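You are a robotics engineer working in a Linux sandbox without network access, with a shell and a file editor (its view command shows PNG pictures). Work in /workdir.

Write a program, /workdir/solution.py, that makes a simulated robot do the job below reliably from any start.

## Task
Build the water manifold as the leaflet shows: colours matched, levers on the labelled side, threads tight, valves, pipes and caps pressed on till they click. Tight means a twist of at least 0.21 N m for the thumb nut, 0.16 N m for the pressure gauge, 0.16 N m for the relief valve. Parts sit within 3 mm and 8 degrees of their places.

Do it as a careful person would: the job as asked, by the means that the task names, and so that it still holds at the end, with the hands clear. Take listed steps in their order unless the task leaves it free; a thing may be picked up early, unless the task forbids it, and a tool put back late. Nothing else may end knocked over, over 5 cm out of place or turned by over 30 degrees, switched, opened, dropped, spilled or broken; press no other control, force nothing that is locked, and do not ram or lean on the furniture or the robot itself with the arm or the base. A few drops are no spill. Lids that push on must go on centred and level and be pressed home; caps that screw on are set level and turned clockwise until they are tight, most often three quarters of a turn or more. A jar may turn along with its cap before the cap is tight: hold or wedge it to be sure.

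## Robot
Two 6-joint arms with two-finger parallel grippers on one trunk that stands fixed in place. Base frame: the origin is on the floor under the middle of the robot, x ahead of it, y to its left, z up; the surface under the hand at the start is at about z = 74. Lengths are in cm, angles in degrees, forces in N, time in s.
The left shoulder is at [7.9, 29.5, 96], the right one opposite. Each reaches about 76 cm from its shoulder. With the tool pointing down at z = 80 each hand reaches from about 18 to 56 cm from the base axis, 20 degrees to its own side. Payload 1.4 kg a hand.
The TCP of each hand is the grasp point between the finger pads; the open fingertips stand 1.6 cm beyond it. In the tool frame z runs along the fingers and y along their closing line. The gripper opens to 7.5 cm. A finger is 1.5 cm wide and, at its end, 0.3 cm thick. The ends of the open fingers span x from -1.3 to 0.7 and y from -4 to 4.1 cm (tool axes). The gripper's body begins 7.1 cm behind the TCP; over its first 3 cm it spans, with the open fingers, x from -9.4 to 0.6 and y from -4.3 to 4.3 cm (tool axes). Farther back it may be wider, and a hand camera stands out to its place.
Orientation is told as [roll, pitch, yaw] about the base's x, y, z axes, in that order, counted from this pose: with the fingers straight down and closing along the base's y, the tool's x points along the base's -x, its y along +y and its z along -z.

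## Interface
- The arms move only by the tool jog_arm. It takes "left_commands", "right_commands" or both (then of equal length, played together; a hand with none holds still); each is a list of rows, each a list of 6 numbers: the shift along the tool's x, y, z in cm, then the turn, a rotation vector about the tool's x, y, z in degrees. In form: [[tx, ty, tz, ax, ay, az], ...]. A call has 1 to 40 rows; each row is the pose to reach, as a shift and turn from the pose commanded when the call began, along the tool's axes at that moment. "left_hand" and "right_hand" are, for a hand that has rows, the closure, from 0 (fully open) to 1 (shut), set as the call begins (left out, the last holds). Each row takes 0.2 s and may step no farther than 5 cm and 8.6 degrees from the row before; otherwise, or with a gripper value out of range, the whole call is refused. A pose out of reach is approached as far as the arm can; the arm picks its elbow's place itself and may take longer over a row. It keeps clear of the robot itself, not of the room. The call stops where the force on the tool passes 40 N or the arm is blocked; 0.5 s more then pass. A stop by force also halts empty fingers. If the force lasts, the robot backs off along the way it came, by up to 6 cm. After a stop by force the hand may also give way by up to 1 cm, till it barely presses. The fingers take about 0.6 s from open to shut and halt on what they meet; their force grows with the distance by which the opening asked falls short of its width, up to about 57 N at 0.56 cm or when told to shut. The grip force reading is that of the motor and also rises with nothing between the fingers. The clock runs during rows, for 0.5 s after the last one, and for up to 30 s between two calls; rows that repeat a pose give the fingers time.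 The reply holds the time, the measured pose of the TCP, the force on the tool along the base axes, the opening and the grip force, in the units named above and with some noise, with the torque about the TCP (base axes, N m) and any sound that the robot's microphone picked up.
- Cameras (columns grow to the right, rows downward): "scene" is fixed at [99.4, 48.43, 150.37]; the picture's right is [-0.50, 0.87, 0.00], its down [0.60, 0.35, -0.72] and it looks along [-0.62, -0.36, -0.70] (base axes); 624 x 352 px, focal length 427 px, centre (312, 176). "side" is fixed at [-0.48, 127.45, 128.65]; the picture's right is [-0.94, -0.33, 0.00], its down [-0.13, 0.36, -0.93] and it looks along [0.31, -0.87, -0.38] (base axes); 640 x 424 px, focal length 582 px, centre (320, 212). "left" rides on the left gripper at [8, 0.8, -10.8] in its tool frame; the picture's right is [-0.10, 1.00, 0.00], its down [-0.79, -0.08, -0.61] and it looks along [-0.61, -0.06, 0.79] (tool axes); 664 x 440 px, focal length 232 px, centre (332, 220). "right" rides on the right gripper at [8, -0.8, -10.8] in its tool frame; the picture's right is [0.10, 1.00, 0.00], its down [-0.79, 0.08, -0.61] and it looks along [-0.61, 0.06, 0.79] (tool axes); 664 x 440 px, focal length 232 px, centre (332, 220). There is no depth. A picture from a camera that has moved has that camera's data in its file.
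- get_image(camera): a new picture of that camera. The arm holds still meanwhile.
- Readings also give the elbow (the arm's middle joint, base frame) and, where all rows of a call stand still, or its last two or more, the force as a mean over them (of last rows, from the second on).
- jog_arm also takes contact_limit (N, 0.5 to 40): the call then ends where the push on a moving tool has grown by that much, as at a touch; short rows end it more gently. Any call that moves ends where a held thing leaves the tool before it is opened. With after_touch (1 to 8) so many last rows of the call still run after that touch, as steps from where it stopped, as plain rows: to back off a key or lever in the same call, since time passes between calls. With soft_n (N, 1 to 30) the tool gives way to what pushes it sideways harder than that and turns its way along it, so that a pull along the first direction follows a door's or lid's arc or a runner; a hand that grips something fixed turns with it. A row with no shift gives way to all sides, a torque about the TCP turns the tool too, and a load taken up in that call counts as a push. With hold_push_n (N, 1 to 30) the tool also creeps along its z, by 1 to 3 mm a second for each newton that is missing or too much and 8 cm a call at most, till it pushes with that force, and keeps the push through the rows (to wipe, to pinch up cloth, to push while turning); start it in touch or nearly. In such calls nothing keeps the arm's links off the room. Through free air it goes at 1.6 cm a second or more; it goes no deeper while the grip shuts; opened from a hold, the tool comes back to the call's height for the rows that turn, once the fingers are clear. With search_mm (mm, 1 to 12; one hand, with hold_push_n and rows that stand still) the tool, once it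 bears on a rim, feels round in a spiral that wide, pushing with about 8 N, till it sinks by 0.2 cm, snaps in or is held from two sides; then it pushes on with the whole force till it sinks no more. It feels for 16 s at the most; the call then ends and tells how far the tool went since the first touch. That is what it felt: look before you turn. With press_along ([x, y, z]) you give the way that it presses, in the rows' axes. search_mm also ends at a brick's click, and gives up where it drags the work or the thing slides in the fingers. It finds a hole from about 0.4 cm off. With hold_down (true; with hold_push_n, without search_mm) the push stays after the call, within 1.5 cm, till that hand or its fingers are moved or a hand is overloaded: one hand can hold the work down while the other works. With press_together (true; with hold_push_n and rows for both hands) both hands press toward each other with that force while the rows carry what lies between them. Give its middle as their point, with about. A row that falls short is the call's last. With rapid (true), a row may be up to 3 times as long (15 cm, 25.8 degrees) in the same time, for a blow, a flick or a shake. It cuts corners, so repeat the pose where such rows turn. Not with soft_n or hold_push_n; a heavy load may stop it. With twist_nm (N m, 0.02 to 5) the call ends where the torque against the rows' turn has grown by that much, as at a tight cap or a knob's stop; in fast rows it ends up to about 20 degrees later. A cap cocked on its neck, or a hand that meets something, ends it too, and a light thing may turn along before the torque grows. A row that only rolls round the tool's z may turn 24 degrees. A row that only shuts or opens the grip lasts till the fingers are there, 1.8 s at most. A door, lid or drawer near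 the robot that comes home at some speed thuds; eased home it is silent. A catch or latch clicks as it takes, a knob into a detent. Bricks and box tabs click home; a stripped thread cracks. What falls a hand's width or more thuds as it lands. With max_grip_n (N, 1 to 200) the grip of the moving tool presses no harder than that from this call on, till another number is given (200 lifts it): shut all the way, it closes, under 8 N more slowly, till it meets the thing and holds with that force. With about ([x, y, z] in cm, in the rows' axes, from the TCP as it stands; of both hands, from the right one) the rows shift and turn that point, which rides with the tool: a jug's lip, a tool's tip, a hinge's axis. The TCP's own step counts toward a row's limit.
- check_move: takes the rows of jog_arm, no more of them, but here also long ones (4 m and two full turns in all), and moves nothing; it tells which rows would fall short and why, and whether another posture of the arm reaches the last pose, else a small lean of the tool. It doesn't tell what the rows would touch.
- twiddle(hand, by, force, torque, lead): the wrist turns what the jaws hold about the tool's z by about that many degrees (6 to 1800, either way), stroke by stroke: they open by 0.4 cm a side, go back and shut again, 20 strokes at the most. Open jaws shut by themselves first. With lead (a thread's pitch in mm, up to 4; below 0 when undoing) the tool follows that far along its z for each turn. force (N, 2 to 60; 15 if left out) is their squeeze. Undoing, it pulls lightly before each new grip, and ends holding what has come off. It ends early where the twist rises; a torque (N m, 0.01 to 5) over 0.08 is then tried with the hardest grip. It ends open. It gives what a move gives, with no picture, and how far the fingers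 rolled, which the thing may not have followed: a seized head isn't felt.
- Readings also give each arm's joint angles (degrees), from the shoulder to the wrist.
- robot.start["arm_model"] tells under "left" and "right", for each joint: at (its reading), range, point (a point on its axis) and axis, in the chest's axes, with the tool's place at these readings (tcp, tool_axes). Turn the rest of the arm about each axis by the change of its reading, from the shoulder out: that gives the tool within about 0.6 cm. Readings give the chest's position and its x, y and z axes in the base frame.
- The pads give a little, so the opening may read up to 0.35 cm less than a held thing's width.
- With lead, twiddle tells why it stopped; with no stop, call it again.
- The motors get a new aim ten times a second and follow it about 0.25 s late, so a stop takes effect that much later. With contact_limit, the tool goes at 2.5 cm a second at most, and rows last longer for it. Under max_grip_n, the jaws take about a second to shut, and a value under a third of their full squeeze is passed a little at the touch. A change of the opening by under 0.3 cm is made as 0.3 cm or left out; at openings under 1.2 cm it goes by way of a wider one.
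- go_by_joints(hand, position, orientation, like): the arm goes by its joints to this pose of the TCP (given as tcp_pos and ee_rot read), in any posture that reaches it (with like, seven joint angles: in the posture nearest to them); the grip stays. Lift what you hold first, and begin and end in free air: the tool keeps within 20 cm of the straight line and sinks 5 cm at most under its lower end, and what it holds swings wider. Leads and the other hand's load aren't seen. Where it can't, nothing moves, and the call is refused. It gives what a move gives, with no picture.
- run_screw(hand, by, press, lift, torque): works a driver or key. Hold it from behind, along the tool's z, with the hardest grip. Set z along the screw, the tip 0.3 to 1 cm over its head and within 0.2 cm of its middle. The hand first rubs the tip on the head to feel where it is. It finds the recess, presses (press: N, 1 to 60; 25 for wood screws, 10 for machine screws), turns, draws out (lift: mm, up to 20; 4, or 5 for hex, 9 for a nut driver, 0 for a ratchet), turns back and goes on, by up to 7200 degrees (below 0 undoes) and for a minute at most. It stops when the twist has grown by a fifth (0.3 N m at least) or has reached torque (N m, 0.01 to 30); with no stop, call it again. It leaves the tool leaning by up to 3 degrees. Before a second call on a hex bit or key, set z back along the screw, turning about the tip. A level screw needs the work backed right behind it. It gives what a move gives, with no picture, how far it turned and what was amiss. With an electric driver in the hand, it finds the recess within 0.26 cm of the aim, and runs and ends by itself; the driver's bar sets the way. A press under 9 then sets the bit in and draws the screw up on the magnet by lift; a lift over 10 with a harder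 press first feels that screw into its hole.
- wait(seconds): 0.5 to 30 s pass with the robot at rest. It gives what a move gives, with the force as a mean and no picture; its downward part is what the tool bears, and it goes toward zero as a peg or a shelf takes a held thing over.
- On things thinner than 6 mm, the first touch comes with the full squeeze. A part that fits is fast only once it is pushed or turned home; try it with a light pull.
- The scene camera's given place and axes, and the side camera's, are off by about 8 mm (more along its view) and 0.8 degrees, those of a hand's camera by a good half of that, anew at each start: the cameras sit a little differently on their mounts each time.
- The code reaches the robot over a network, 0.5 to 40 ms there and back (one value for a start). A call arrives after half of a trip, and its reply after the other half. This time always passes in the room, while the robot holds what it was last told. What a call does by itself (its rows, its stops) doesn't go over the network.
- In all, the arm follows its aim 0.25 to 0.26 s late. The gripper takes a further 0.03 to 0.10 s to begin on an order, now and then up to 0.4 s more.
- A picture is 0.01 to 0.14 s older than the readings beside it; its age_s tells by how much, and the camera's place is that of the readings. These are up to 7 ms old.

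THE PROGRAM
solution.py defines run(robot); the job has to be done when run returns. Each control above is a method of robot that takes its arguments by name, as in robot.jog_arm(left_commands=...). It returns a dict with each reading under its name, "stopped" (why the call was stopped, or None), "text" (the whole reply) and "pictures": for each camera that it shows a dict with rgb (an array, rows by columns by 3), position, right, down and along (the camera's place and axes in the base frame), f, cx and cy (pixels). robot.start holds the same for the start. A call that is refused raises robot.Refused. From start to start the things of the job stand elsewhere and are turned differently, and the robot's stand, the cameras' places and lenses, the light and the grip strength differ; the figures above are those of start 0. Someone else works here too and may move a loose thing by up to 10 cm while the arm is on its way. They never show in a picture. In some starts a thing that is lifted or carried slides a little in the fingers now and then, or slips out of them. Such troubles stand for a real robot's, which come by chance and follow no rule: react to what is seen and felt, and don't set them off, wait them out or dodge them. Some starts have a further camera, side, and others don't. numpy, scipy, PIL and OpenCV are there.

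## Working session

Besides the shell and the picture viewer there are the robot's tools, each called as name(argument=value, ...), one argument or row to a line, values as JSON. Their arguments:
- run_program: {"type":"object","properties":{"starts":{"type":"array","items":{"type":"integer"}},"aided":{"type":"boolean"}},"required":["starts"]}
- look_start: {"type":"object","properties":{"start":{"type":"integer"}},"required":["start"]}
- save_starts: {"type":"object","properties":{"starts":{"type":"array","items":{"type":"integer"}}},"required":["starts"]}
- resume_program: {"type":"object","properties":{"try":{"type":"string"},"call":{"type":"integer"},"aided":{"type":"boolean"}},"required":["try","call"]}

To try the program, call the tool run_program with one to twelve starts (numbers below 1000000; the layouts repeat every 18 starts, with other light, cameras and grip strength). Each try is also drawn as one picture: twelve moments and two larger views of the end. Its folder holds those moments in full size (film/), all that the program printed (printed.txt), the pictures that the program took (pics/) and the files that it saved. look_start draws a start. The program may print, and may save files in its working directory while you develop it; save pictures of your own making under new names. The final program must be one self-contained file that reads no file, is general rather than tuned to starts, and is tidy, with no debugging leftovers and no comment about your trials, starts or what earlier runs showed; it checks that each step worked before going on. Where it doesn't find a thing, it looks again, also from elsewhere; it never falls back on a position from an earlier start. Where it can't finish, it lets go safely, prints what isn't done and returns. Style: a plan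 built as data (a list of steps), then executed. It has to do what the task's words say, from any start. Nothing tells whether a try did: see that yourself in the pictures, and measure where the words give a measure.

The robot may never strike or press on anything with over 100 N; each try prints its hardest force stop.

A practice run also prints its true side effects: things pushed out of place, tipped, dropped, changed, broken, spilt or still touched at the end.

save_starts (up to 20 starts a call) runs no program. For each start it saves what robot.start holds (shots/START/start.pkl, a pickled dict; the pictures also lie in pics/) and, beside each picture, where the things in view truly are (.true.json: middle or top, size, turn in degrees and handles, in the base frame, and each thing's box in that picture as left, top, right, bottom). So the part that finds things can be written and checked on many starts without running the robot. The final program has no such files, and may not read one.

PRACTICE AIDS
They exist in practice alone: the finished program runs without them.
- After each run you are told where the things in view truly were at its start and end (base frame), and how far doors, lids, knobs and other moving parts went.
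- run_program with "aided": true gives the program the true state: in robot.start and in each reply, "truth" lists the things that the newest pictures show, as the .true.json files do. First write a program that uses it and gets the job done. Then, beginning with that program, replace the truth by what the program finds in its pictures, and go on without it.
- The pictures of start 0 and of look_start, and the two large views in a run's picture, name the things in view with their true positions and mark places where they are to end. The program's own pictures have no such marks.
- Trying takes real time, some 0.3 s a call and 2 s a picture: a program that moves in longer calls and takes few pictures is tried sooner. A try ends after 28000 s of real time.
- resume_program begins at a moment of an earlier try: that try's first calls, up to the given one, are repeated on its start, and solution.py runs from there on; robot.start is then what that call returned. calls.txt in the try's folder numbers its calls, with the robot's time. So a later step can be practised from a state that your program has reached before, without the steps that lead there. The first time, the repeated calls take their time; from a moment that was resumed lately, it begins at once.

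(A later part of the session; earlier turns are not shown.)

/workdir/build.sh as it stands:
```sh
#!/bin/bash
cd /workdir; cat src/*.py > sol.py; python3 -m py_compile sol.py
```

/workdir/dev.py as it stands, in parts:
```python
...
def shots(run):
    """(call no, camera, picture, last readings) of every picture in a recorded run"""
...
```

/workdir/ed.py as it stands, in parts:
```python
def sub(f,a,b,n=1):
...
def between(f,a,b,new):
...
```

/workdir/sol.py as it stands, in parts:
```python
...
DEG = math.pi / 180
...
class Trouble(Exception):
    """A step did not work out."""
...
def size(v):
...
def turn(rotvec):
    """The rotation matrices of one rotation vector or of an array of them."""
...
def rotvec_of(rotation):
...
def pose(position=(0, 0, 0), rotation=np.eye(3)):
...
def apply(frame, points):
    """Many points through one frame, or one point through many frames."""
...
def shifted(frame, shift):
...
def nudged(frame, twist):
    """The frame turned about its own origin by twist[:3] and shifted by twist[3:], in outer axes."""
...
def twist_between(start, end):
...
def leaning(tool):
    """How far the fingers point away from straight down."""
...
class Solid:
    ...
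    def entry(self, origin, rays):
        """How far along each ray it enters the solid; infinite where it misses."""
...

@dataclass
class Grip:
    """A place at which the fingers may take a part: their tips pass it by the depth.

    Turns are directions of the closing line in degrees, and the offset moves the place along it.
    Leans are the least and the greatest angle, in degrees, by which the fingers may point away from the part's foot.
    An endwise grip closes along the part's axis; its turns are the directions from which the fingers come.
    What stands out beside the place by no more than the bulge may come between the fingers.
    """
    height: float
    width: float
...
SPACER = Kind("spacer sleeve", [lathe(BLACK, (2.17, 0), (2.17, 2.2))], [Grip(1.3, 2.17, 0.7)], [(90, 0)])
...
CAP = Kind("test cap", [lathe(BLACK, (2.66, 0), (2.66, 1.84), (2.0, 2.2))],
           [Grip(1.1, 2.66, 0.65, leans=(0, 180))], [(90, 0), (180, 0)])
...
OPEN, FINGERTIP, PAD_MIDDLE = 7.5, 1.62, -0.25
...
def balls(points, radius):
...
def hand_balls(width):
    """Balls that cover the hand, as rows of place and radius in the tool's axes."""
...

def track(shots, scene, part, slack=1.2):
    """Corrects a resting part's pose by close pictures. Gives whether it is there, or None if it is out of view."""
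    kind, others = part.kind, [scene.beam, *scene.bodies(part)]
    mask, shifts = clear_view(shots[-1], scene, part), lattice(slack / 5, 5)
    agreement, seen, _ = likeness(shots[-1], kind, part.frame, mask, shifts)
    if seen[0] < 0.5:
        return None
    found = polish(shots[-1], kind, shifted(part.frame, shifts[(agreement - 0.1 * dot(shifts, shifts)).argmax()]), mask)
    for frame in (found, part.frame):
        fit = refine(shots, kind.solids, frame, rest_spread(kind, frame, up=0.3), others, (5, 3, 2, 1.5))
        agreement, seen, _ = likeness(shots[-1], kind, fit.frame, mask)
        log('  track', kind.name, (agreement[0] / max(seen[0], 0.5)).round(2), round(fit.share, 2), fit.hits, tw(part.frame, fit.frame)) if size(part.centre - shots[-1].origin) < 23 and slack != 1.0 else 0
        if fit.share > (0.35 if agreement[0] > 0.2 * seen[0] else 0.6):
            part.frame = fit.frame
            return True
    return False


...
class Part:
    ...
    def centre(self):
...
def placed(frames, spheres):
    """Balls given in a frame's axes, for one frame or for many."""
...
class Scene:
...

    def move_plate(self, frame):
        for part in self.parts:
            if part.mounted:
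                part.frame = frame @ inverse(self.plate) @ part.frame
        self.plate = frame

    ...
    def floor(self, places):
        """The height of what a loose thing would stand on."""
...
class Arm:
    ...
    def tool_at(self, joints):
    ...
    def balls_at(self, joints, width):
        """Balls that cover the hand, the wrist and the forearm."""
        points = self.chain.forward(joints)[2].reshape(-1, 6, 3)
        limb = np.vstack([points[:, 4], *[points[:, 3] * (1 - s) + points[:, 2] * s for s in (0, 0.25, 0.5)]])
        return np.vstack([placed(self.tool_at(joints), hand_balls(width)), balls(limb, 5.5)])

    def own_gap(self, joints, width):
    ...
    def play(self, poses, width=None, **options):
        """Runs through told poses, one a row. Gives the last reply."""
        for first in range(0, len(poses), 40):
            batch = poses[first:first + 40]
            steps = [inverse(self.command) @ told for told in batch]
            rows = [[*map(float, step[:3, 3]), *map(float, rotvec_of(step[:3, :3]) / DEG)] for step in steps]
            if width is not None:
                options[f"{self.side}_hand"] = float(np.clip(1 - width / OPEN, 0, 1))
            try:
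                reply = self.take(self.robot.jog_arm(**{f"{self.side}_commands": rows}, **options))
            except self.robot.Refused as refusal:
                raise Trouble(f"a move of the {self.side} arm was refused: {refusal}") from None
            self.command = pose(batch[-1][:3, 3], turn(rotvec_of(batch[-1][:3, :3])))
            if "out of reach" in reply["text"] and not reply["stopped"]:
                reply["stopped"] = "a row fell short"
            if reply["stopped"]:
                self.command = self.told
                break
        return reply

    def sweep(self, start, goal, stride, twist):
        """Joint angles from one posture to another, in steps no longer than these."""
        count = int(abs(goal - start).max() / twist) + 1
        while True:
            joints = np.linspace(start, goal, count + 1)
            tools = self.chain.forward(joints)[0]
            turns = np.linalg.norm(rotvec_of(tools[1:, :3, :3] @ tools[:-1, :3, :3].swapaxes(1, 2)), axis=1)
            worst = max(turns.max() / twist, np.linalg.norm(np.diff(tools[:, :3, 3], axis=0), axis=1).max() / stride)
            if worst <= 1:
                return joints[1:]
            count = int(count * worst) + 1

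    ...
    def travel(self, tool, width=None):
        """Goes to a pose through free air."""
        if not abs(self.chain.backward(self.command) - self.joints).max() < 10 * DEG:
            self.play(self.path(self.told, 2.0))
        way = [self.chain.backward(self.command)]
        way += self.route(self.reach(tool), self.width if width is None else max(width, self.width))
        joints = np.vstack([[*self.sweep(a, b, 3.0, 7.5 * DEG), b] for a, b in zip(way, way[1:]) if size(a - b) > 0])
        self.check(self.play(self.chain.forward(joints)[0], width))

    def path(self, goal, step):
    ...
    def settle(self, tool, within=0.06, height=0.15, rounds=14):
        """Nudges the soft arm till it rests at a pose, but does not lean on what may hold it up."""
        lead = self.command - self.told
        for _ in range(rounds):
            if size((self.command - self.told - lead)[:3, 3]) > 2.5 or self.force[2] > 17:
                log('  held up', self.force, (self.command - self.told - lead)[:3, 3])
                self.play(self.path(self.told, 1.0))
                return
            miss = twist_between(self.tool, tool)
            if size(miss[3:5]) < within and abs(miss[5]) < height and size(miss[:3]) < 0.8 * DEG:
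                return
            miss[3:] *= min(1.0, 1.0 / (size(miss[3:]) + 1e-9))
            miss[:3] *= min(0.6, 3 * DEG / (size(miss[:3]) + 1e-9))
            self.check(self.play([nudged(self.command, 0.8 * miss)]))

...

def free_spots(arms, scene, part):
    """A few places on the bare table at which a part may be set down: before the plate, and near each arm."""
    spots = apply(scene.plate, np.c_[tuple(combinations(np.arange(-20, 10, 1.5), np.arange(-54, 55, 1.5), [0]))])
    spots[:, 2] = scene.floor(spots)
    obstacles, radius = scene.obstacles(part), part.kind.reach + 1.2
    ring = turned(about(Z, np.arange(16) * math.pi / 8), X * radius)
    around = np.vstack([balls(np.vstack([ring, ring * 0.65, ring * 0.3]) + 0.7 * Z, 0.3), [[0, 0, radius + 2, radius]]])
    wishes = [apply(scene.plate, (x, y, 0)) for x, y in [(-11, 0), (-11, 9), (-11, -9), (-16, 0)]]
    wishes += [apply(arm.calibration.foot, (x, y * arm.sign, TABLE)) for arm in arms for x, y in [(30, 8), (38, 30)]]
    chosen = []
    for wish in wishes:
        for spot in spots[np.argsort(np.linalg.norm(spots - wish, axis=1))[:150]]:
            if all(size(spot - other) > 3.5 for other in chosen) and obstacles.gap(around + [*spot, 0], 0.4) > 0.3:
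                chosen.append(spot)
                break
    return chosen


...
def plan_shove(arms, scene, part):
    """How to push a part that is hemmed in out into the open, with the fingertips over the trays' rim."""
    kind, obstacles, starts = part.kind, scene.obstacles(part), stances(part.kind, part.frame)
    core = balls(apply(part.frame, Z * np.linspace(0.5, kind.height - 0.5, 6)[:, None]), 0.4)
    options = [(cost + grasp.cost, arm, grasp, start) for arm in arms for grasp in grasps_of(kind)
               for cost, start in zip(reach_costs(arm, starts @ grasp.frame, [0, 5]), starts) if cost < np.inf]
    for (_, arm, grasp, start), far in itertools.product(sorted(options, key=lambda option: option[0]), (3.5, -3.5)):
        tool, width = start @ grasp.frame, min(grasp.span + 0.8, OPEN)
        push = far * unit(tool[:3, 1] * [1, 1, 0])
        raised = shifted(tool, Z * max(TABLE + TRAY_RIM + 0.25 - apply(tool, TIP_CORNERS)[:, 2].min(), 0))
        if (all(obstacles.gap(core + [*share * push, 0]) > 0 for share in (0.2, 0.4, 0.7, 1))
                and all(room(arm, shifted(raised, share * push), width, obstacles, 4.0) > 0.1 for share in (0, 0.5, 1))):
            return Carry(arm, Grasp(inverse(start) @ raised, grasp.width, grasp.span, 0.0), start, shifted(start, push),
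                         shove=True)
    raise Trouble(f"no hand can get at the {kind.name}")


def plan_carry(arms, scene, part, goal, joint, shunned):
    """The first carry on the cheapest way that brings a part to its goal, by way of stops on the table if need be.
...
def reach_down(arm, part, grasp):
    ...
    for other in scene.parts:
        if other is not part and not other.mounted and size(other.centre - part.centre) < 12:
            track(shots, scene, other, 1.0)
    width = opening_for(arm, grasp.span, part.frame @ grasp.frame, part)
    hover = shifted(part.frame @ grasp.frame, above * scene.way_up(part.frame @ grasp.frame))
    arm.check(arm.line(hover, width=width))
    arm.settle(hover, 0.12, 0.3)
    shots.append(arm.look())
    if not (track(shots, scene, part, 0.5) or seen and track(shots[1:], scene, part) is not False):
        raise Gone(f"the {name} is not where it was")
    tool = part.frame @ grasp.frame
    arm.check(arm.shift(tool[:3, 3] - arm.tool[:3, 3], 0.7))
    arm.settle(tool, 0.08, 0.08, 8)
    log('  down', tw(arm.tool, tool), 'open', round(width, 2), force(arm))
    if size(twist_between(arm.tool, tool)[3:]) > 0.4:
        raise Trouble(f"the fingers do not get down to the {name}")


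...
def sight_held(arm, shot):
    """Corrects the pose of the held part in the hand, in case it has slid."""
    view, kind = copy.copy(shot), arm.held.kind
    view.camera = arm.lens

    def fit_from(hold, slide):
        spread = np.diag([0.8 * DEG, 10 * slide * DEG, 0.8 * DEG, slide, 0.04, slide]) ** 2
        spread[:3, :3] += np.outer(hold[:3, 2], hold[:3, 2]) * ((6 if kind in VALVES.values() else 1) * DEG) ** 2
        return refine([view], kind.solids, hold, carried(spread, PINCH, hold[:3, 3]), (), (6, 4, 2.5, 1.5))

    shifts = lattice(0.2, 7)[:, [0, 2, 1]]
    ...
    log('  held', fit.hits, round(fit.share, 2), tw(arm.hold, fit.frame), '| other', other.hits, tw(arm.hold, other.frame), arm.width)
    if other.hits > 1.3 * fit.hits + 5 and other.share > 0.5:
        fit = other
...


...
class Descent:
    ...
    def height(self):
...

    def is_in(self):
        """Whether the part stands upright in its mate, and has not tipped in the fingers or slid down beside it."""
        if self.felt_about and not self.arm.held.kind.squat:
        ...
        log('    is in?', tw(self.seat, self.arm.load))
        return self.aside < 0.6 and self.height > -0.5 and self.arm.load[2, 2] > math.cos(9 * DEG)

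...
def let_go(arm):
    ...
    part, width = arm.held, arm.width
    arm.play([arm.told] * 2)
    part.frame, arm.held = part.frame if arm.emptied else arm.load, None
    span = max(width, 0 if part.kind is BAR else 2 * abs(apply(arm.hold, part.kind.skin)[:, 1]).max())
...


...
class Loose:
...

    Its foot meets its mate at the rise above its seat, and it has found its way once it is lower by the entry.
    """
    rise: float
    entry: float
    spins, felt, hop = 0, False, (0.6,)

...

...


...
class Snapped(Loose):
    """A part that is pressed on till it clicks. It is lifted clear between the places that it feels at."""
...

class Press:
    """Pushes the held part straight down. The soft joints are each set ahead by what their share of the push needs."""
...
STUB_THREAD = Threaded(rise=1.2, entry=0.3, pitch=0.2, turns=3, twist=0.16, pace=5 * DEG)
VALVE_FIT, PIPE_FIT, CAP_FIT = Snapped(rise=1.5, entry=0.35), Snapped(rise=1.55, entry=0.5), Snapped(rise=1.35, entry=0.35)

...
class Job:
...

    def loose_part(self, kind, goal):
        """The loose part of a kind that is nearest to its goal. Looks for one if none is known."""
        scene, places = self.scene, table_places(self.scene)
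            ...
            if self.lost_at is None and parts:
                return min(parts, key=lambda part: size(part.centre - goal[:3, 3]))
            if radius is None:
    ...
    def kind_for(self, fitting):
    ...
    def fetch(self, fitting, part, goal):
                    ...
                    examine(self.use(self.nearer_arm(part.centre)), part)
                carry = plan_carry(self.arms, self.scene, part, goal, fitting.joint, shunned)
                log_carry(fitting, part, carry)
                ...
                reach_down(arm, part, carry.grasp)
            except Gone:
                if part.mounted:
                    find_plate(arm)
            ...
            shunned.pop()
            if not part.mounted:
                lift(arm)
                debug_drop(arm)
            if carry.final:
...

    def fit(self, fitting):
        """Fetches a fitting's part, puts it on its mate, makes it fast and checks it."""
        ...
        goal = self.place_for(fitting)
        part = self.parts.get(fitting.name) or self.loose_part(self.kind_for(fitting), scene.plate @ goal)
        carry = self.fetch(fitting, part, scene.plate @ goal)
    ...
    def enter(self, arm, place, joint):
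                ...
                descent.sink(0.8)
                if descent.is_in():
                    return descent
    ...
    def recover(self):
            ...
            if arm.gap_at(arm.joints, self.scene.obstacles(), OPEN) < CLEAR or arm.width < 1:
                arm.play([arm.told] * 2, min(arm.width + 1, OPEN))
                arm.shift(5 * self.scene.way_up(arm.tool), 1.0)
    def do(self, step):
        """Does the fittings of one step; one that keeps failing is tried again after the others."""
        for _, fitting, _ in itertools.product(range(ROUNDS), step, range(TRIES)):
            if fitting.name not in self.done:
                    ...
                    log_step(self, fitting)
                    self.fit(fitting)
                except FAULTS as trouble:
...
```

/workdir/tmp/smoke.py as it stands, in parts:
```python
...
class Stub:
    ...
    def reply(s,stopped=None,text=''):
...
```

```bash
cd /workdir && grep -h -B400 "is in" /dev/null; ./py tmp/st5.py pipe 030 | awk '{print $1,$2,$3,$4,$5,$(NF-2),$(NF-1),$NF}' | sort -k8 -n | head -37 | tail -14; cat src/60_world.py | sed -n 1,140p
```

```text
030_start69 [1715] l -55 6 0.32 -0.15 0.08]
030_start59 [1381] l -35 5 0.23 0.09 0.11]
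030_start63 [1727] r -5 5 0.1 0.07 0.12]
030_start55 [1381] r -15 5 0.09 0.22 0.14]
030_start55 [1799] r -5 6 0.05 0.02 0.15]
030_start59 [1525] r -20 16 -0.15 -0.04 0.15]
030_start53 [1456] r -20 5 0. 0.09 0.16]
030_start63 [1781] r 55 61 0.23 0.04 0.16]
030_start56 [1603] l -35 6 0.06 -0.06 0.18]
030_start59 [1438] r -55 11 -0.21 -0.16 0.19]
030_start61 [1703] l -40 13 0.03 0.03 0.19]
030_start69 [1801] r -75 5 0.21 0.05 0.22]
030_start61 [1764] r -40 15 -0.09 -0.01 0.24]
030_start53 [1602] r -15 5 0.01 0. 0.28]
# ---------------------------------------------------------------- calibration on the fingers and the plate

def table_map(shot, image, height, origin, shape, cell):
    """An image's values on a level grid; rows run along x, columns along y. Unseen cells are NaN."""
    xs, ys = np.meshgrid(*(origin[k] + cell * np.arange(shape[k]) for k in (0, 1)), indexing="ij")
    points = np.dstack([xs, ys, np.full(shape, height)])
    return np.where(shot.shows(points), shot.sample(image, shot.project(points)), np.nan)


def search_plate(shot):
    """The plate's rough pose from one picture, or None."""
    origin, cell = np.array([10.0, -50.0]), 0.5
    grey = np.nan_to_num(table_map(shot, shot.odds(GREY), TABLE + PLATE_TOP, origin, (120, 200), cell) - 0.5)
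    xs, ys = np.meshgrid(*[cell * np.arange(-42, 43)] * 2, indexing="ij")
    best = (0.3, None)
    for yaw in np.arange(-90, 90, 3) * DEG:
        across, along = xs * math.cos(yaw) + ys * math.sin(yaw), ys * math.cos(yaw) - xs * math.sin(yaw)
        out = np.maximum(abs(across) - PLATE_WIDTH / 2, abs(along) - PLATE_LENGTH / 2)
        kernel = (out < 0) / (out < 0).sum() - ((out > 0) & (out < 2)) / ((out > 0) & (out < 2)).sum()
        score = cv2.filter2D(grey, -1, kernel, borderType=cv2.BORDER_CONSTANT)
        if score.max() > best[0]:
            cells = np.array(np.unravel_index(score.argmax(), score.shape))
            best = (score.max(), pose([*(origin + cell * cells), TABLE], turn(yaw * Z)))
    return best[1]


def sight_plate(arm, shot, plate, others=(), guess=None):
    """Corrects a picture's pose by the plate's edges. Gives the fit, or None if they are not where they should be."""
    spread = arm.calibration.uncertainty(shot.told[0], shot.camera)
    doubt = 4 * math.sqrt(np.trace(spread[:3, :3]) + np.trace(spread[3:, 3:]) / 400) * shot.focal
    reaches = [reach for reach in (25, 16, 10, 6) if reach < doubt] + [6, 4, 2.5, 1.5]
    spread = carried(4 * spread, shot.origin, plate[:3, 3])
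    fit = refine([shot], PLATE, plate if guess is None else guess, spread, others, reaches, spacing=5)
    if fit.hits < 30 or fit.share < 0.5:
        return None
    change = carried(np.linalg.inv(fit.information + 1e-3 * np.eye(6)), fit.frame[:3, 3], shot.origin)
    shot.camera = plate @ inverse(fit.frame) @ shot.camera
    fit.information = np.linalg.inv(change)
    return fit


def sight_fingers(arm, shots):
    """Finds the camera's true place on the hand from the outline of the open fingers."""
    solids = [Solid(apply(frame, solid.corners), BLACK)
              for _, frame in hand_bodies(arm.width)[:2] for solid in FINGER[:2]]
    hilts = [(FINGER[2:], frame) for _, frame in hand_bodies(arm.width)[:2]]
    views = [copy.copy(shot) for shot in shots]
    for view in views:
        view.camera, view.hand = arm.told_lens, []
    points, _, normals, _, _ = outline(views[0], solids, np.eye(4), hilts, 3.0)
    normals, points = normals[points[:, 0] > -1.5], points[points[:, 0] > -1.5]
    light = np.mean([np.log(cv2.GaussianBlur(view.rgb[..., 0].astype(np.float32), (0, 0), 1) + 10) for view in views], 0)
    best = (-np.inf, None)
    for depth in np.arange(-2.4, 2.5, 0.15):
        shifts = (lattice(0.08, 25) + depth * Z) @ arm.told_lens[:3, :3].T
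        pixels = views[0].project(points + shifts[:, None])
        outer, inner = (Shot.sample(light, pixels + side * normals) for side in (2, -2))
        scores = np.clip(outer - inner, -0.2, 0.6).mean(1)
        if scores.max() > best[0]:
            best = (scores.max(), shifts[scores.argmax()])
    shift = best[1]
    spread = carried(spreads(0.3, 0.3, 0.4, 0.4), arm.told_lens[:3, 3], np.zeros(3))
    fit = refine(views, solids, pose(shift), spread, hilts, (8, 6, 4, 2.5, 1.5))
    log('fingers', round(fit.share, 2), tw(np.eye(4), fit.frame))
    if fit.share < 0.4:
        raise Trouble(f"the {arm.side} camera does not show its fingers clearly")
    arm.lens = inverse(fit.frame) @ arm.told_lens
    return fit


def plate_information(shot, plate, rim):
    """About how much these points of the plate's rim would tell of the camera's pose."""
    pixels = shot.project(rim)
    ends = abs(apply(inverse(plate), rim)[:, 1]) > PLATE_LENGTH / 2 - 0.1
    slopes = []
    for axis, use in ((plate[:3, 1], np.ones(len(rim), bool)), (plate[:3, 0], ends)):
        normals = unit((shot.project(rim + 0.1 * axis) - pixels) @ [[0, -1], [1, 0]])
        slopes.append(edge_misses(pose(shot.origin), shot, (rim - shot.origin)[use], pixels[use], normals[use])[1])
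    slopes = np.vstack(slopes)
    return 4 * slopes.T @ slopes


def telling_view(arm, plate, shot, random):
    """The pose, among many that show the plate well, that adds most to the arm's calibration."""
    count = 1500
    targets = apply(plate, np.c_[random.uniform(-4, 4, count), random.uniform(-10, 10, count), np.zeros(count)])
    tools, rays = arm.aimed(targets, random.uniform(19, 30, count), random.uniform(-100, 100, count) * DEG,
                            random.uniform(-40, 15, count) * DEG, random.uniform(-30, 30, count) * DEG, -20 * DEG)
    joints = arm.solve(tools)
    rim = apply(plate, [(x * PLATE_WIDTH / 2, y * PLATE_LENGTH / 2, PLATE_TOP)
                        for x in (-1, 1) for y in np.linspace(-1, 1, 8)])
    view, costs = copy.copy(shot), np.full(count, 50.0)
    for k in np.flatnonzero((arm.chain.margin(joints) > 4 * DEG) & (rays[:, 2] < -0.8))[:150]:
        view.camera = tools[k] @ arm.lens
        seen = view.shows(rim)
        if seen.sum() >= 11 and seen[[0, 7, 8, 15]].sum() >= 3:
            spread = arm.calibration.uncertainty(joints[k], view.camera)
            gain = spread @ plate_information(view, plate, rim[seen])
            costs[k] = -np.linalg.slogdet(np.eye(6) + gain)[1]
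    return arm.first_free(tools, costs)


def calibrate(arm, scene, views=9):
    """Looks at the plate from many postures till the arm knows where its camera and fingers are."""
    random, shots = np.random.default_rng(0), []
    for x, y, yaw in [(27, 12, -10), (24, 20, 0), (30, 0, -20), (32, 25, -30), (22, 5, 10)]:
        arm.travel(tool_pose((x, y * arm.sign, 96), yaw * arm.sign * DEG, -10 * DEG))
        shots.append(arm.look())
        guess = search_plate(shots[-1])
        fit = None if guess is None else refine(shots[-1:], PLATE, guess, spreads(3, 3, 2, 1.5), (), (16, 10, 6, 3), 5)
        if fit and fit.share > 0.5:
            break
    else:
        raise Trouble("the mounting plate is nowhere to be seen")
    if scene.plate is None:
        scene.plate = pose([*fit.frame[:2, 3], TABLE], about(Z, heading(fit.frame)))
        scene.leaflet = leaflet_at(scene.plate @ pose(15.5 * X), 10)
    for _ in range(2 * views):
        shot = shots[-1]
        fit = sight_plate(arm, shot, scene.plate, guess=search_plate(shot) if len(arm.calibration.views) < 3 else None)
        if fit:
            arm.calibration.learn(shot.told, shot.camera, fit.information)
            scene.trunk = arm.calibration.foot
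        if len(arm.calibration.views) >= views:
            return sight_fingers(arm, shots)
        arm.travel(telling_view(arm, scene.plate, shot, random))
        shots.append(arm.look())
    raise Trouble(f"the {arm.side} camera could not be calibrated on the plate")


def place_trunk(arms, scene):
    """Puts the robot's own body into the scene, between the two arms' feet."""
    told = np.array([arm.chain.points[0] for arm in arms])
    true = np.array([apply(arm.calibration.foot, arm.chain.points[0]) for arm in arms])
    rotation = about(Z, angle_about(Z, told[0] - told[1], true[0] - true[1]))
    scene.trunk = pose((true.mean(0) - rotation @ told.mean(0)) * [1, 1, 0], rotation)


def park(arm):
    """Takes the hand out of the way, high up at the arm's own side."""
```

```bash
cd /workdir && head -20 src/10_geometry.py && cat ed.py && sed -n 140,238p src/60_world.py
```

```text
"""Builds the water manifold with both arms.

Lengths are in cm, angles in radians unless a name says otherwise, poses are 4 x 4 matrices.
Each arm is calibrated against the mounting plate with its own hand camera; parts are found
and measured by fitting simple solid models to the pictures. The job itself is the list PLAN.
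"""
import copy
import functools
import itertools
import math
from dataclasses import dataclass

import cv2
import numpy as np
from scipy import ndimage
from scipy.optimize import linear_sum_assignment
from scipy.spatial import ConvexHull
from scipy.spatial.transform import Rotation

X, Y, Z = np.eye(3)
def sub(f,a,b,n=1):
    import glob
    f=glob.glob('/workdir/src/'+f+'*')[0]; s=open(f).read(); assert a in s,(f,a); open(f,'w').write(s.replace(a,b,n))
def between(f,a,b,new):
    import glob
    f=glob.glob('/workdir/src/'+f+'*')[0]; s=open(f).read(); i=s.index(a); j=s.index(b,i+1) if b else len(s); open(f,'w').write(s[:i]+new+s[j:])
    """Takes the hand out of the way, high up at the arm's own side."""
    place = arm.calibration.foot @ tool_pose((27, 42 * arm.sign, 98), 20 * arm.sign * DEG)
    if size(twist_between(arm.tool, place)) > 3:
        arm.travel(place, None if arm.held else OPEN)


# ---------------------------------------------------------------- keeping track of the table

def well_shown(shot, scene, places):
    """Which places of the table a picture shows from near enough and from above."""
    towards = places - shot.origin
    distance = np.linalg.norm(towards, axis=1)
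    good = shot.shows(places) & shot.shows(places + 4 * Z) & (distance < 36) & (towards[:, 2] < -0.62 * distance)
    blocked = cast([(TRUNK, scene.trunk), *scene.leaflet], shot.origin, unit(towards[good] + 2 * Z))[0]
    good[good] = blocked > distance[good]
    return good


def scan(arm, scene, places, random, times=2, most=9):
    """Takes pictures till nearly all places have been shown so many times."""
    needs, shots = np.full(len(places), float(times)), []
    view = arm.look()
    while len(shots) < most and needs.sum() > 0.015 * len(places):
        count = 1200
        targets = random.choice(places, count, p=needs / needs.sum())
        tools, _ = arm.aimed(targets, random.uniform(22, 30, count), random.uniform(-110, 110, count) * DEG,
                             random.uniform(-40, 20, count) * DEG, random.uniform(-25, 25, count) * DEG)
        gains = np.zeros(count)
        for k in np.flatnonzero((arm.margin(tools) > 4 * DEG) & (tools[:, 2, 3] > TABLE + 11))[:160]:
            view.camera = tools[k] @ arm.lens
            gains[k] = needs ** 2 @ well_shown(view, scene, places)
        if gains.max() < 0.01 * len(places):
            break
        arm.travel(arm.first_free(tools, -10 * gains / gains.max()), OPEN)
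        shots.append(arm.look())
        needs = np.maximum(needs - well_shown(shots[-1], scene, places), 0)
    return shots


def table_places(scene):
    """Places on the table, all round the plate, at which loose parts may lie."""
    places = apply(scene.plate, np.c_[tuple(combinations(np.arange(-22, 19, 2.0), np.arange(-56, 57, 2.0), [0]))])
    (stand,), foot = scene.leaflet[0]
    behind = stand.distance(apply(inverse(foot), places + Z)) < 0
    return places[~behind & (apply(inverse(scene.trunk), places)[:, 0] > 14)]


def leaflet_at(frame, spare):
    """The room that the leaflet's stand takes behind the middle of its foot edge, with some to spare."""
    half = LEAFLET_WIDTH / 2 + spare
    return [([Solid([(LEAFLET_SLOPE * z + depth, y, z) for z in (0, LEAFLET_HEIGHT + spare) for y in (-half, half)
                     for depth in (-min(spare, 3.5), 25)], WHITE)], frame)]


def search_leaflet(shots, scene):
    """The pose of the leaflet's foot edge, where the table's wood ends behind the plate; None if it is not seen."""
    cell, shape = 0.5, (70, 170)
    origin = scene.plate[:2, 3] + [0, -42]
    maps = np.array([table_map(shot, shot.odds(WOOD), TABLE, origin, shape, cell) - 0.5 for shot in shots])
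    wood = np.nansum(maps, 0) / (np.isfinite(maps).sum(0) + 0.5)
    xs, ys = np.meshgrid(*[cell * np.arange(-52, 53)] * 2, indexing="ij")
    best = (0.4, None)
    for yaw in heading(scene.plate) + np.arange(-20, 21) * DEG:
        across = xs * math.cos(yaw) + ys * math.sin(yaw)
        out = np.maximum(-across, abs(ys * math.cos(yaw) - xs * math.sin(yaw)) - LEAFLET_WIDTH / 2)
        inside, around = (out < 0) & (across < 2), (out > 0) & (out < 2) & (across < 2)
        score = cv2.filter2D(wood, -1, around / around.sum() - inside / inside.sum(), borderType=cv2.BORDER_CONSTANT)
        if score.max() > best[0]:
            cells = np.array(np.unravel_index(score.argmax(), score.shape))
            best = (score.max(), pose([*(origin + cell * cells), TABLE], about(Z, yaw)))
    log('leaflet', round(best[0], 2), None if best[1] is None else tw(np.eye(4), inverse(scene.plate) @ best[1]))
    return best[1]


def search_tray(shots, scene, side):
    """The pose of the tray on one side of the plate, from the shade along its rim; None if there is none."""
    cell, shape = 0.25, (220, 240)
    origin = scene.plate[:2, 3] + [-30, 35 * side - 30]
    ridges = []
    for shot in shots:
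        light = np.log(cv2.GaussianBlur(shot.rgb[..., 0].astype(np.float32), (0, 0), 0.8) + 10)
        flat = table_map(shot, light, TABLE + 0.6, origin, shape, cell)
        ridges.append([np.clip(ndimage.uniform_filter1d(np.nan_to_num(flat), 9, axis) - flat, 0, 0.15)
                       + 0 * ndimage.correlate1d(flat, np.ones(9), axis) for axis in (0, 1)])
    ridges = np.nansum(ridges, 0) / (np.isfinite(ridges).sum(0) + 0.5)
    xs, ys = np.meshgrid(*[cell * np.arange(-72, 73)] * 2, indexing="ij")
    best = (0.025, None)
    for yaw in heading(scene.plate) + np.arange(-12, 12.5, 1.5) * DEG:
        across = abs(xs * math.cos(yaw) + ys * math.sin(yaw)) - TRAY_LENGTH / 2 + 0.25
        along = abs(ys * math.cos(yaw) - xs * math.sin(yaw)) - TRAY_WIDTH / 2 + 0.25
        kernels = [np.exp(-(a / 0.45) ** 2) * (b < 0) for a, b in ((across, along), (along, across))]
        score = sum(cv2.filter2D(ridge, -1, kernel / kernel.sum() / 2, borderType=cv2.BORDER_CONSTANT)
                    for ridge, kernel in zip(ridges, kernels))
        if score.max() > best[0]:
            cells = np.array(np.unravel_index(score.argmax(), score.shape))
            best = (score.max(), pose([*(origin + cell * cells), TABLE], about(Z, yaw)))
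    return best[1]
```

```bash
cd /workdir && ./py - <<'E'
from ed import *
sub('10','import math\n','import math\nimport re\n')
sub('50','''        return np.vstack([placed(self.tool_at(joints), hand_balls(width)), balls(limb, 5.5)])''',
'''        return np.vstack([placed(self.tool_at(joints), hand_balls(width)),
                          placed(self.calibration.foot, balls(limb, 6.0))])''')
between('50','''            self.command = pose(batch[-1][:3, 3]''','''    def sweep(''','''            end = self.told if reply["stopped"] else batch[-1]
            if not reply["stopped"] and (short := re.search(r"\\(row (\\d+).*short by ([\\d.]+)", reply["text"])):
                before, goal = [self.command, *batch][int(short[1]) - 1:][:2]
                step = twist_between(before, goal)
                end = nudged(before, step * max(1 - float(short[2]) / (size(step[3:]) + 1e-6), 0))
                reply["stopped"] = "a row fell short"
            if "leant on" in reply["text"] and not reply["stopped"]:
                reply["stopped"] = "it leant on something"
            self.command = pose(end[:3, 3], turn(rotvec_of(end[:3, :3])))
            if reply["stopped"]:
                break
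        return reply

    def relax(self, width=None):
        """Takes off whatever push the arm exerts."""
        self.play([*self.path(self.told, 2.0), self.told], width)

''')
sub('50','''            self.play(self.path(self.told, 2.0))
        way''','''            self.relax()
        way''')
sub('50','''                self.play(self.path(self.told, 1.0))
                return''','''                return self.relax()''')
sub('80','''    arm.play([arm.told] * 2)
''','''    arm.relax()
''')
sub('90','''arm.play([arm.told] * 2, min(arm.width + 1, OPEN))''','''arm.relax(min(arm.width + 1, OPEN))''')
sub('80','''    if other.hits > 1.3 * fit.hits + 5 and other.share > 0.5:''',
'''    swung = size(twist_between(arm.hold, other.frame)[:2])
    if other.hits > (1.3 + 2 * swung * kind.squat) * fit.hits + 5 and other.share > 0.5:''')
sub('35','''def track(shots, scene, part, slack=1.2):
    """Corrects a resting part's pose by close pictures. Gives whether it is there, or None if it is out of view."""''',
'''def track(shots, scene, part, slack=1.2, edges=0.6):
    """Corrects a resting part's pose by close pictures. Gives whether it is there, or None if it is out of view.

    Where its colours do not show, as in the fingers' shade, this share of its edges has to.
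    """''')
sub('35','''0.2 * seen[0] else 0.6):''','''0.2 * seen[0] else edges):''')
sub('80','''track(shots, scene, part, 0.5) or seen and track(shots[1:], scene, part) is not False''',
'''track(shots, scene, part, 0.5, 0.4 if seen else 0.6) or seen and track(shots[1:], scene, part) is not False''')
sub('80','''    if size(twist_between(arm.tool, tool)[3:]) > 0.4:''','''    if size(twist_between(arm.tool, tool)[3:] / [0.4, 0.4, 0.7 if part.kind in (SPACER, CAP) else 0.4]) > 1:''')
sub('45','''    def move_plate(''','''    def ground(self, part):
        """Raises a loose part that was measured too low, so that it rests on its floor."""
        lowest = apply(part.frame, part.kind.corners)[:, 2].min()
        part.frame = shifted(part.frame, Z * max(self.floor(part.centre[None])[0] - lowest, 0))

    def move_plate(''')
sub('80','''    def is_in(self):
        """Whether the part stands upright in its mate, and has not tipped in the fingers or slid down beside it."""''',
'''    def is_in(self, proud):
        """Whether the part stands upright in its mate, and has not tipped in the fingers or slid down beside it."""''')
sub('80','''self.height > -0.5 and''','''-0.5 < self.height < proud and''')
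sub('90','descent.is_in()','descent.is_in(joint.proud)')
sub('85','''    Its foot meets its mate at the rise above its seat, and it has found its way once it is lower by the entry.
''','''    Its foot meets its mate at the rise above its seat, and it has found its way once it is lower by the entry.
    It then sinks till it stands proud of its seat by no more than a certain height.
''')
sub('85','''    spins, felt, hop = 0, False, (0.6,)''','''    spins, felt, hop, proud = 0, False, (0.6,), np.inf''')
sub('85','''class Press:''','''@dataclass
class Socketed(Snapped):
    """A long part that is pressed into a socket. It would tip in fingers that lean much."""
    proud = 0.6

    def strain(self, arm, tools, point):
        return super().strain(arm, tools, point) + 12 * np.clip((leaning(tools) - 30 * DEG) / (12 * DEG), 0, 1)


class Press:''')
sub('90','''VALVE_FIT, PIPE_FIT, CAP_FIT = Snapped(rise=1.5, entry=0.35), Snapped(rise=1.55, entry=0.5), Snapped(rise=1.35, entry=0.35)''',
'''VALVE_FIT, CAP_FIT = Snapped(rise=1.5, entry=0.35), Snapped(rise=1.35, entry=0.35)
PIPE_FIT = Socketed(rise=1.55, entry=0.5)''')
sub('70','''def free_spots(''','''class HemmedIn(Trouble):
    """No hand finds room round a loose part."""


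def free_spots(''')
sub('70','''raise Trouble(f"no hand can get at''','''raise HemmedIn(f"no hand can get at''')
sub('90','''                carry = plan_carry(''','''                if not part.mounted:
                    self.scene.ground(part)
                carry = plan_carry(''')
sub('90','''            except Gone:
''','''            except (Gone, HemmedIn):
''')
sub('90','''    def loose_part(self, kind, goal):
        """The loose part of a kind that is nearest to its goal. Looks for one if none is known."""''',
'''    def loose_part(self, kind, goal, rank=0):
        """The loose part of a kind that is nearest to its goal, or the next by rank. Looks for one if none is known."""''')
sub('90','''                return min(parts, key=lambda part: size(part.centre - goal[:3, 3]))''',
'''                return sorted(parts, key=lambda part: size(part.centre - goal[:3, 3]))[rank % len(parts)]''')
sub('90','''    def fit(self, fitting):''','''    def fit(self, fitting, attempt):''')
sub('90','''self.loose_part(self.kind_for(fitting), scene.plate @ goal)''','''self.loose_part(self.kind_for(fitting), scene.plate @ goal, attempt // 2)''')
sub('90','''for _, fitting, _ in itertools''','''for _, fitting, attempt in itertools''')
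sub('90','self.fit(fitting)','self.fit(fitting, attempt)')
E
./build.sh; cat tmp/p2.py; time ./py tmp/p2.py '030_start*' 2>&1 | cut -c1-220 | tail -60
```

```text
from lab import *
import glob,lab
def sim(run,verbose=False):
    cks=sorted(int(f.split('_')[-1][:-4]) for f in glob.glob(run+'/ck_*.pkl'))
    lab.ROBOT[0]=None; lab._LOG[0]=sys.stdout; job=load(f'{run}/ck_{cks[0]}.pkl')[1]; sc=job.scene; job.labels=list(LABELLED); G=inverse(sc.trunk)
    for p in sc.parts:
        if p.kind in VALVES.values() and p.frame[2,2]<.5 and p.frame[2,0]<0:
            r=p.kind.rests[1 if p.frame[2,1]>0 else 2]; R=about(Z,math.atan2(p.frame[1,2],p.frame[0,2])-math.atan2(r[1,2],r[0,2]))@r[:3,:3]
            p.frame=pose(p.centre-R@p.kind.middle,R)
    print(run[-11:],apply(G,sc.plate[:3,3])[:2],[k.name for k in sc.missing()]); T=time.process_time(); hops=0
    for step in PLAN:
        for f in step*2:
            if f.name in job.done: continue
            k=job.kind_for(f); place=job.place_for(f); goal=sc.plate@place
            ps=[p for p in sc.parts if p.kind is k and not p.mounted]
            if not ps: p=Part(k,goal); sc.parts.append(p); out=None
            else:
                p=min(ps,key=lambda p:size(p.centre-goal[:3,3])); out=[]; t=time.process_time(); up=('up' if p.frame[2,2]>.9 else 'ly')+str(apply(G,p.centre)[:2].round())
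                try:
                    for hop in range(5):
                        c=plan_carry(job.arms,sc,p,goal,f.joint,[]); out.append(carry_text(c)); p.frame=c.end; hops+=1
                        if c.final: break
                    else: out.append('LOOP')
                except Trouble as e: out.append('FAIL')
                if verbose or len(out)>1 or 'FAIL' in out or abs(lean(c.end@c.grasp.frame))>35: print('  ',f.name,up,' | '.join(out),round(time.process_time()-t))
                if 'FAIL' in out and not job.shunned.get(f.name): job.shunned[f.name]=1; continue
            p.frame,p.mounted=goal,True; job.parts[f.name]=p; job.done.add(f.name)
    print('   hops',hops,'cpu',round(time.process_time()-T),'rss',rss())
if __name__=='__main__':
    for a in sys.argv[1:]:
        for r in sorted(glob.glob('/workdir/runs/'+a)): sim(r)
   valve 2 ly[45. 43.] l w5.0 -8>-8 stop[30. 33.] | r w3.49 -45>45 stop[ 37. -37.]u | r w2.34 -5>-5 7
   valve 3 ly[47. 25.] l w5.0 -22>-22 stop[31. 28.] | l w3.49 -45>45 stop[30. 31.]u | l w2.34 -5>-5 9
   valve 4 ly[40. 32.] l w3.49 -45>45 stop[30. 31.]u | l w2.34 -15>-15 4
   pipe 2 ly[ 29. -52.] r w1.8 28>-60 stop[25.  7.]u | l w1.8 -10>-10 1
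   pipe 4 ly[ 42. -38.] r w1.55 -43>45 stop[ 37. -38.]u | r w1.8 -5>-5 1
   hops 31 cpu 37 rss 131
030_start59 [35.99  8.92] []
   relief valve ly[ 25. -28.] r w2.75 6>6 stop[26.  9.] | r w2.75 -39>45 stop[26. -4.]u | r w2.75 -5>-5 3
   valve 1 ly[41. 42.] l w3.49 -20>-20 stop[24.  4.] | r w3.49 -45>45 stop[26. -4.]u | l w3.42 0>0 6
   valve 2 ly[46. 53.] l w5.0 -18>-18 stop[27.  4.] | l w3.49 -5>-5 stop[26. -6.] | r w3.49 35>-55 stop[24. 11.]u | l w2.34 0>0 13
   valve 3 ly[47. 40.] l w3.49 -40>50 stop[24. 20.]u | l w3.49 0>0 3
   valve 4 ly[35. 46.] l w3.49 -25>-25 stop[26. -6.] | r w3.49 35>-55 stop[21. 14.]u | l w2.34 0>0 8
   pipe 2 ly[ 30. -40.] r w1.8 28>-60 stop[24. 11.]u | l w1.8 -5>-5 1
   pipe 4 ly[ 46. -28.] r w1.55 -3>-3 stop[25. 10.] | r w1.8 -43>45 stop[24. -2.]u | l w1.8 -10>-10 3
   hops 32 cpu 39 rss 131
030_start61 [50.31 14.19] []
   thumb nut at the far end up[44. 56.] l w2.72 -10>-10 stop[30.  8.]u | r w2.72 -30>-30 3
   valve 2 ly[55. 56.] l w3.49 -30>-30 stop[35. 17.] | l w3.49 35>-55 stop[39.  5.]u | l w2.34 -15>-15 6
   valve 3 ly[64. 43.] l w3.49 -35>-35 stop[35. 17.] | l w3.49 35>-55 stop[39.  5.]u | l w2.34 -15>-15 6
   valve 4 ly[61. 54.] l w3.49 -40>-40 stop[35. 17.] | l w3.49 35>-55 stop[39.  5.]u | l w2.34 -20>-20 6
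   pipe 1 up[ 53. -15.] r w1.8 -20>-20 stop[30.  1.]u | l w1.8 -15>-15 1
   pipe 2 ly[ 59. -36.] r w6.9 -25>5 stop[32. -2.] | l w1.8 -43>45 stop[38. 28.]u | l w1.8 -20>-20 2
   pipe 3 up[ 53. -10.] r w1.8 -20>-20 stop[30.  1.]u | l w1.8 -20>-20 1
   pipe 4 up[ 53. -21.] r w1.8 -15>-15 stop[30.  1.]u | l w1.8 -20>-20 1
   cap 3 up[ 46. -21.] r w2.66 -5>-5 stop[30. -1.]u | l w2.66 -20>-20 1
   cap 4 up[ 52. -37.] r w2.66 -10>-10 stop[30. -1.]u | l w2.66 -20>-20 1
   hops 33 cpu 30 rss 131
030_start63 [35.47 -5.91] []
   spacer at the far end up[19. 30.] l w2.17 20>20 stop[25.  3.]u | r w2.17 -5>-5 2
   thumb nut at the far end up[27. 35.] l w2.72 5>5 stop[23.  3.]u | r w2.72 10>10 4
   relief valve ly[ 18. -32.] r w5.58 26>-8 stop[26. -6.] | l w2.75 11>11 stop[24.  1.] | l w2.75 -39>45 stop[25.  9.]u | r w2.75 -5>-5 11
   valve 2 ly[46. 31.] l w5.0 -22>-22 stop[24. -8.] | r w3.49 -40>50 stop[ 24. -10.]u | r w3.42 -5>-5 9
   valve 4 ly[33. 29.] l w3.49 0>0 stop[24.  6.] | r w3.49 -45>45 stop[ 24. -10.]u | r w3.42 -5>-5 8
   pipe 2 ly[ 34. -47.] r w1.55 -43>45 stop[ 23. -15.]u | r w1.8 -10>-10 1
   pipe 4 ly[ 41. -43.] r w1.55 -8>-8 stop[24.  7.] | r w1.8 -43>45 stop[ 23. -15.]u | r w1.8 -5>-5 3
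   hops 31 cpu 41 rss 131
030_start65 [50.27  3.69] []
   spacer at the far end up[32. 52.] l w2.17 -40>-40 0
   thumb nut at the far end up[40. 53.] l w2.72 -5>-5 stop[30.  8.]u | r w2.72 -20>-20 3
   relief valve ly[ 33. -36.] r w2.75 29>-55 stop[30.  8.]u | r w2.75 -20>-20 1
   valve 1 ly[49. 46.] l w5.0 -12>-12 stop[41.  2.] | l w3.49 -45>45 stop[39. 13.]u | l w2.34 -20>-20 6
   valve 2 ly[62. 31.] l w5.0 -28>-28 stop[42. -5.] | l w3.49 -45>45 stop[39. 13.]u | l w2.34 -20>-20 6
   valve 4 ly[56. 41.] l w3.49 -40>50 stop[30.  8.]u | r w2.34 -20>-20 3
   pipe 1 ly[ 61. -35.] r w6.9 -25>5 stop[31. -5.] | r w1.8 -43>45 stop[31. -8.]u | l w1.8 -20>-20 3
   pipe 2 ly[ 40. -39.] r w1.8 -38>50 stop[31. -8.]u | l w1.8 -20>-20 1
   cap 1 up[ 46. -20.] r w2.66 -5>-5 stop[31. -8.]u | l w2.66 -20>-20 1
   cap 2 up[ 34. -29.] r w2.66 0>0 stop[31. -8.]u | l w2.66 -20>-20 1
   hops 31 cpu 27 rss 131
030_start69 [46.04 -0.29] []
   spacer at the far end up[28. 33.] l w2.17 5>5 stop[26. -5.]u | r w2.17 -5>-5 2
   bar up[30. -1.] r w5.97 0>0 stop[33. -1.]u | r w5.97 -15>-15 0
   thumb nut at the far end up[35. 46.] l w2.72 -10>-10 stop[29. -7.]u | r w2.72 15>15 4
   relief valve ly[ 29. -40.] r w5.58 21>8 stop[27. -4.] | r w2.75 34>-50 stop[35. -1.]u | r w2.75 -10>-10 3
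   valve 1 ly[45. 35.] l w3.49 -30>-30 stop[30. 11.] | r w3.49 -45>45 stop[29. -7.]u | l w3.42 -10>-10 6
   valve 2 ly[56. 41.] l w5.0 -18>-18 stop[42. 32.] | l w3.49 -40>50 stop[35.  8.]u | l w2.34 -20>-20 6
   valve 3 ly[59. 34.] l w3.49 -45>45 stop[30.  8.]u | r w2.34 -20>-20 3
   valve 4 up[44. 43.] l w2.34 0>0 stop[30. -1.]u | r w2.34 -15>-15 3
   pipe 1 ly[ 57. -37.] r w6.9 -30>2 stop[31.  3.] | r w1.8 -43>45 stop[29. -7.]u | l w1.8 -20>-20 3
   pipe 2 ly[ 38. -50.] r w1.8 -2>-2 stop[ 29. -10.] | l w1.8 -43>45 stop[41. 31.]u | l w1.8 -20>-20 2
   hops 34 cpu 34 rss 131
real	5m59.990s
user	5m59.464s
sys	0m0.252s
```

```bash
cd /workdir
cat solution.py; cat drops.txt; timeout 500 ./py tmp/smoke.py 2>&1 | tail -8 | cut -c1-200
```

```text
import sys; sys.path.insert(0,"/workdir")
import lab
def run(robot):
    lab.main(robot)

relief valve 319 465
valve 2: the red lever valve had to be pushed into the open first
valve 2: no red lever valve is to be seen
valve 2: no red lever valve is to be seen
valve 1 802 1243
pipe 1 958 1412
cap 1 1114 1587
19
```

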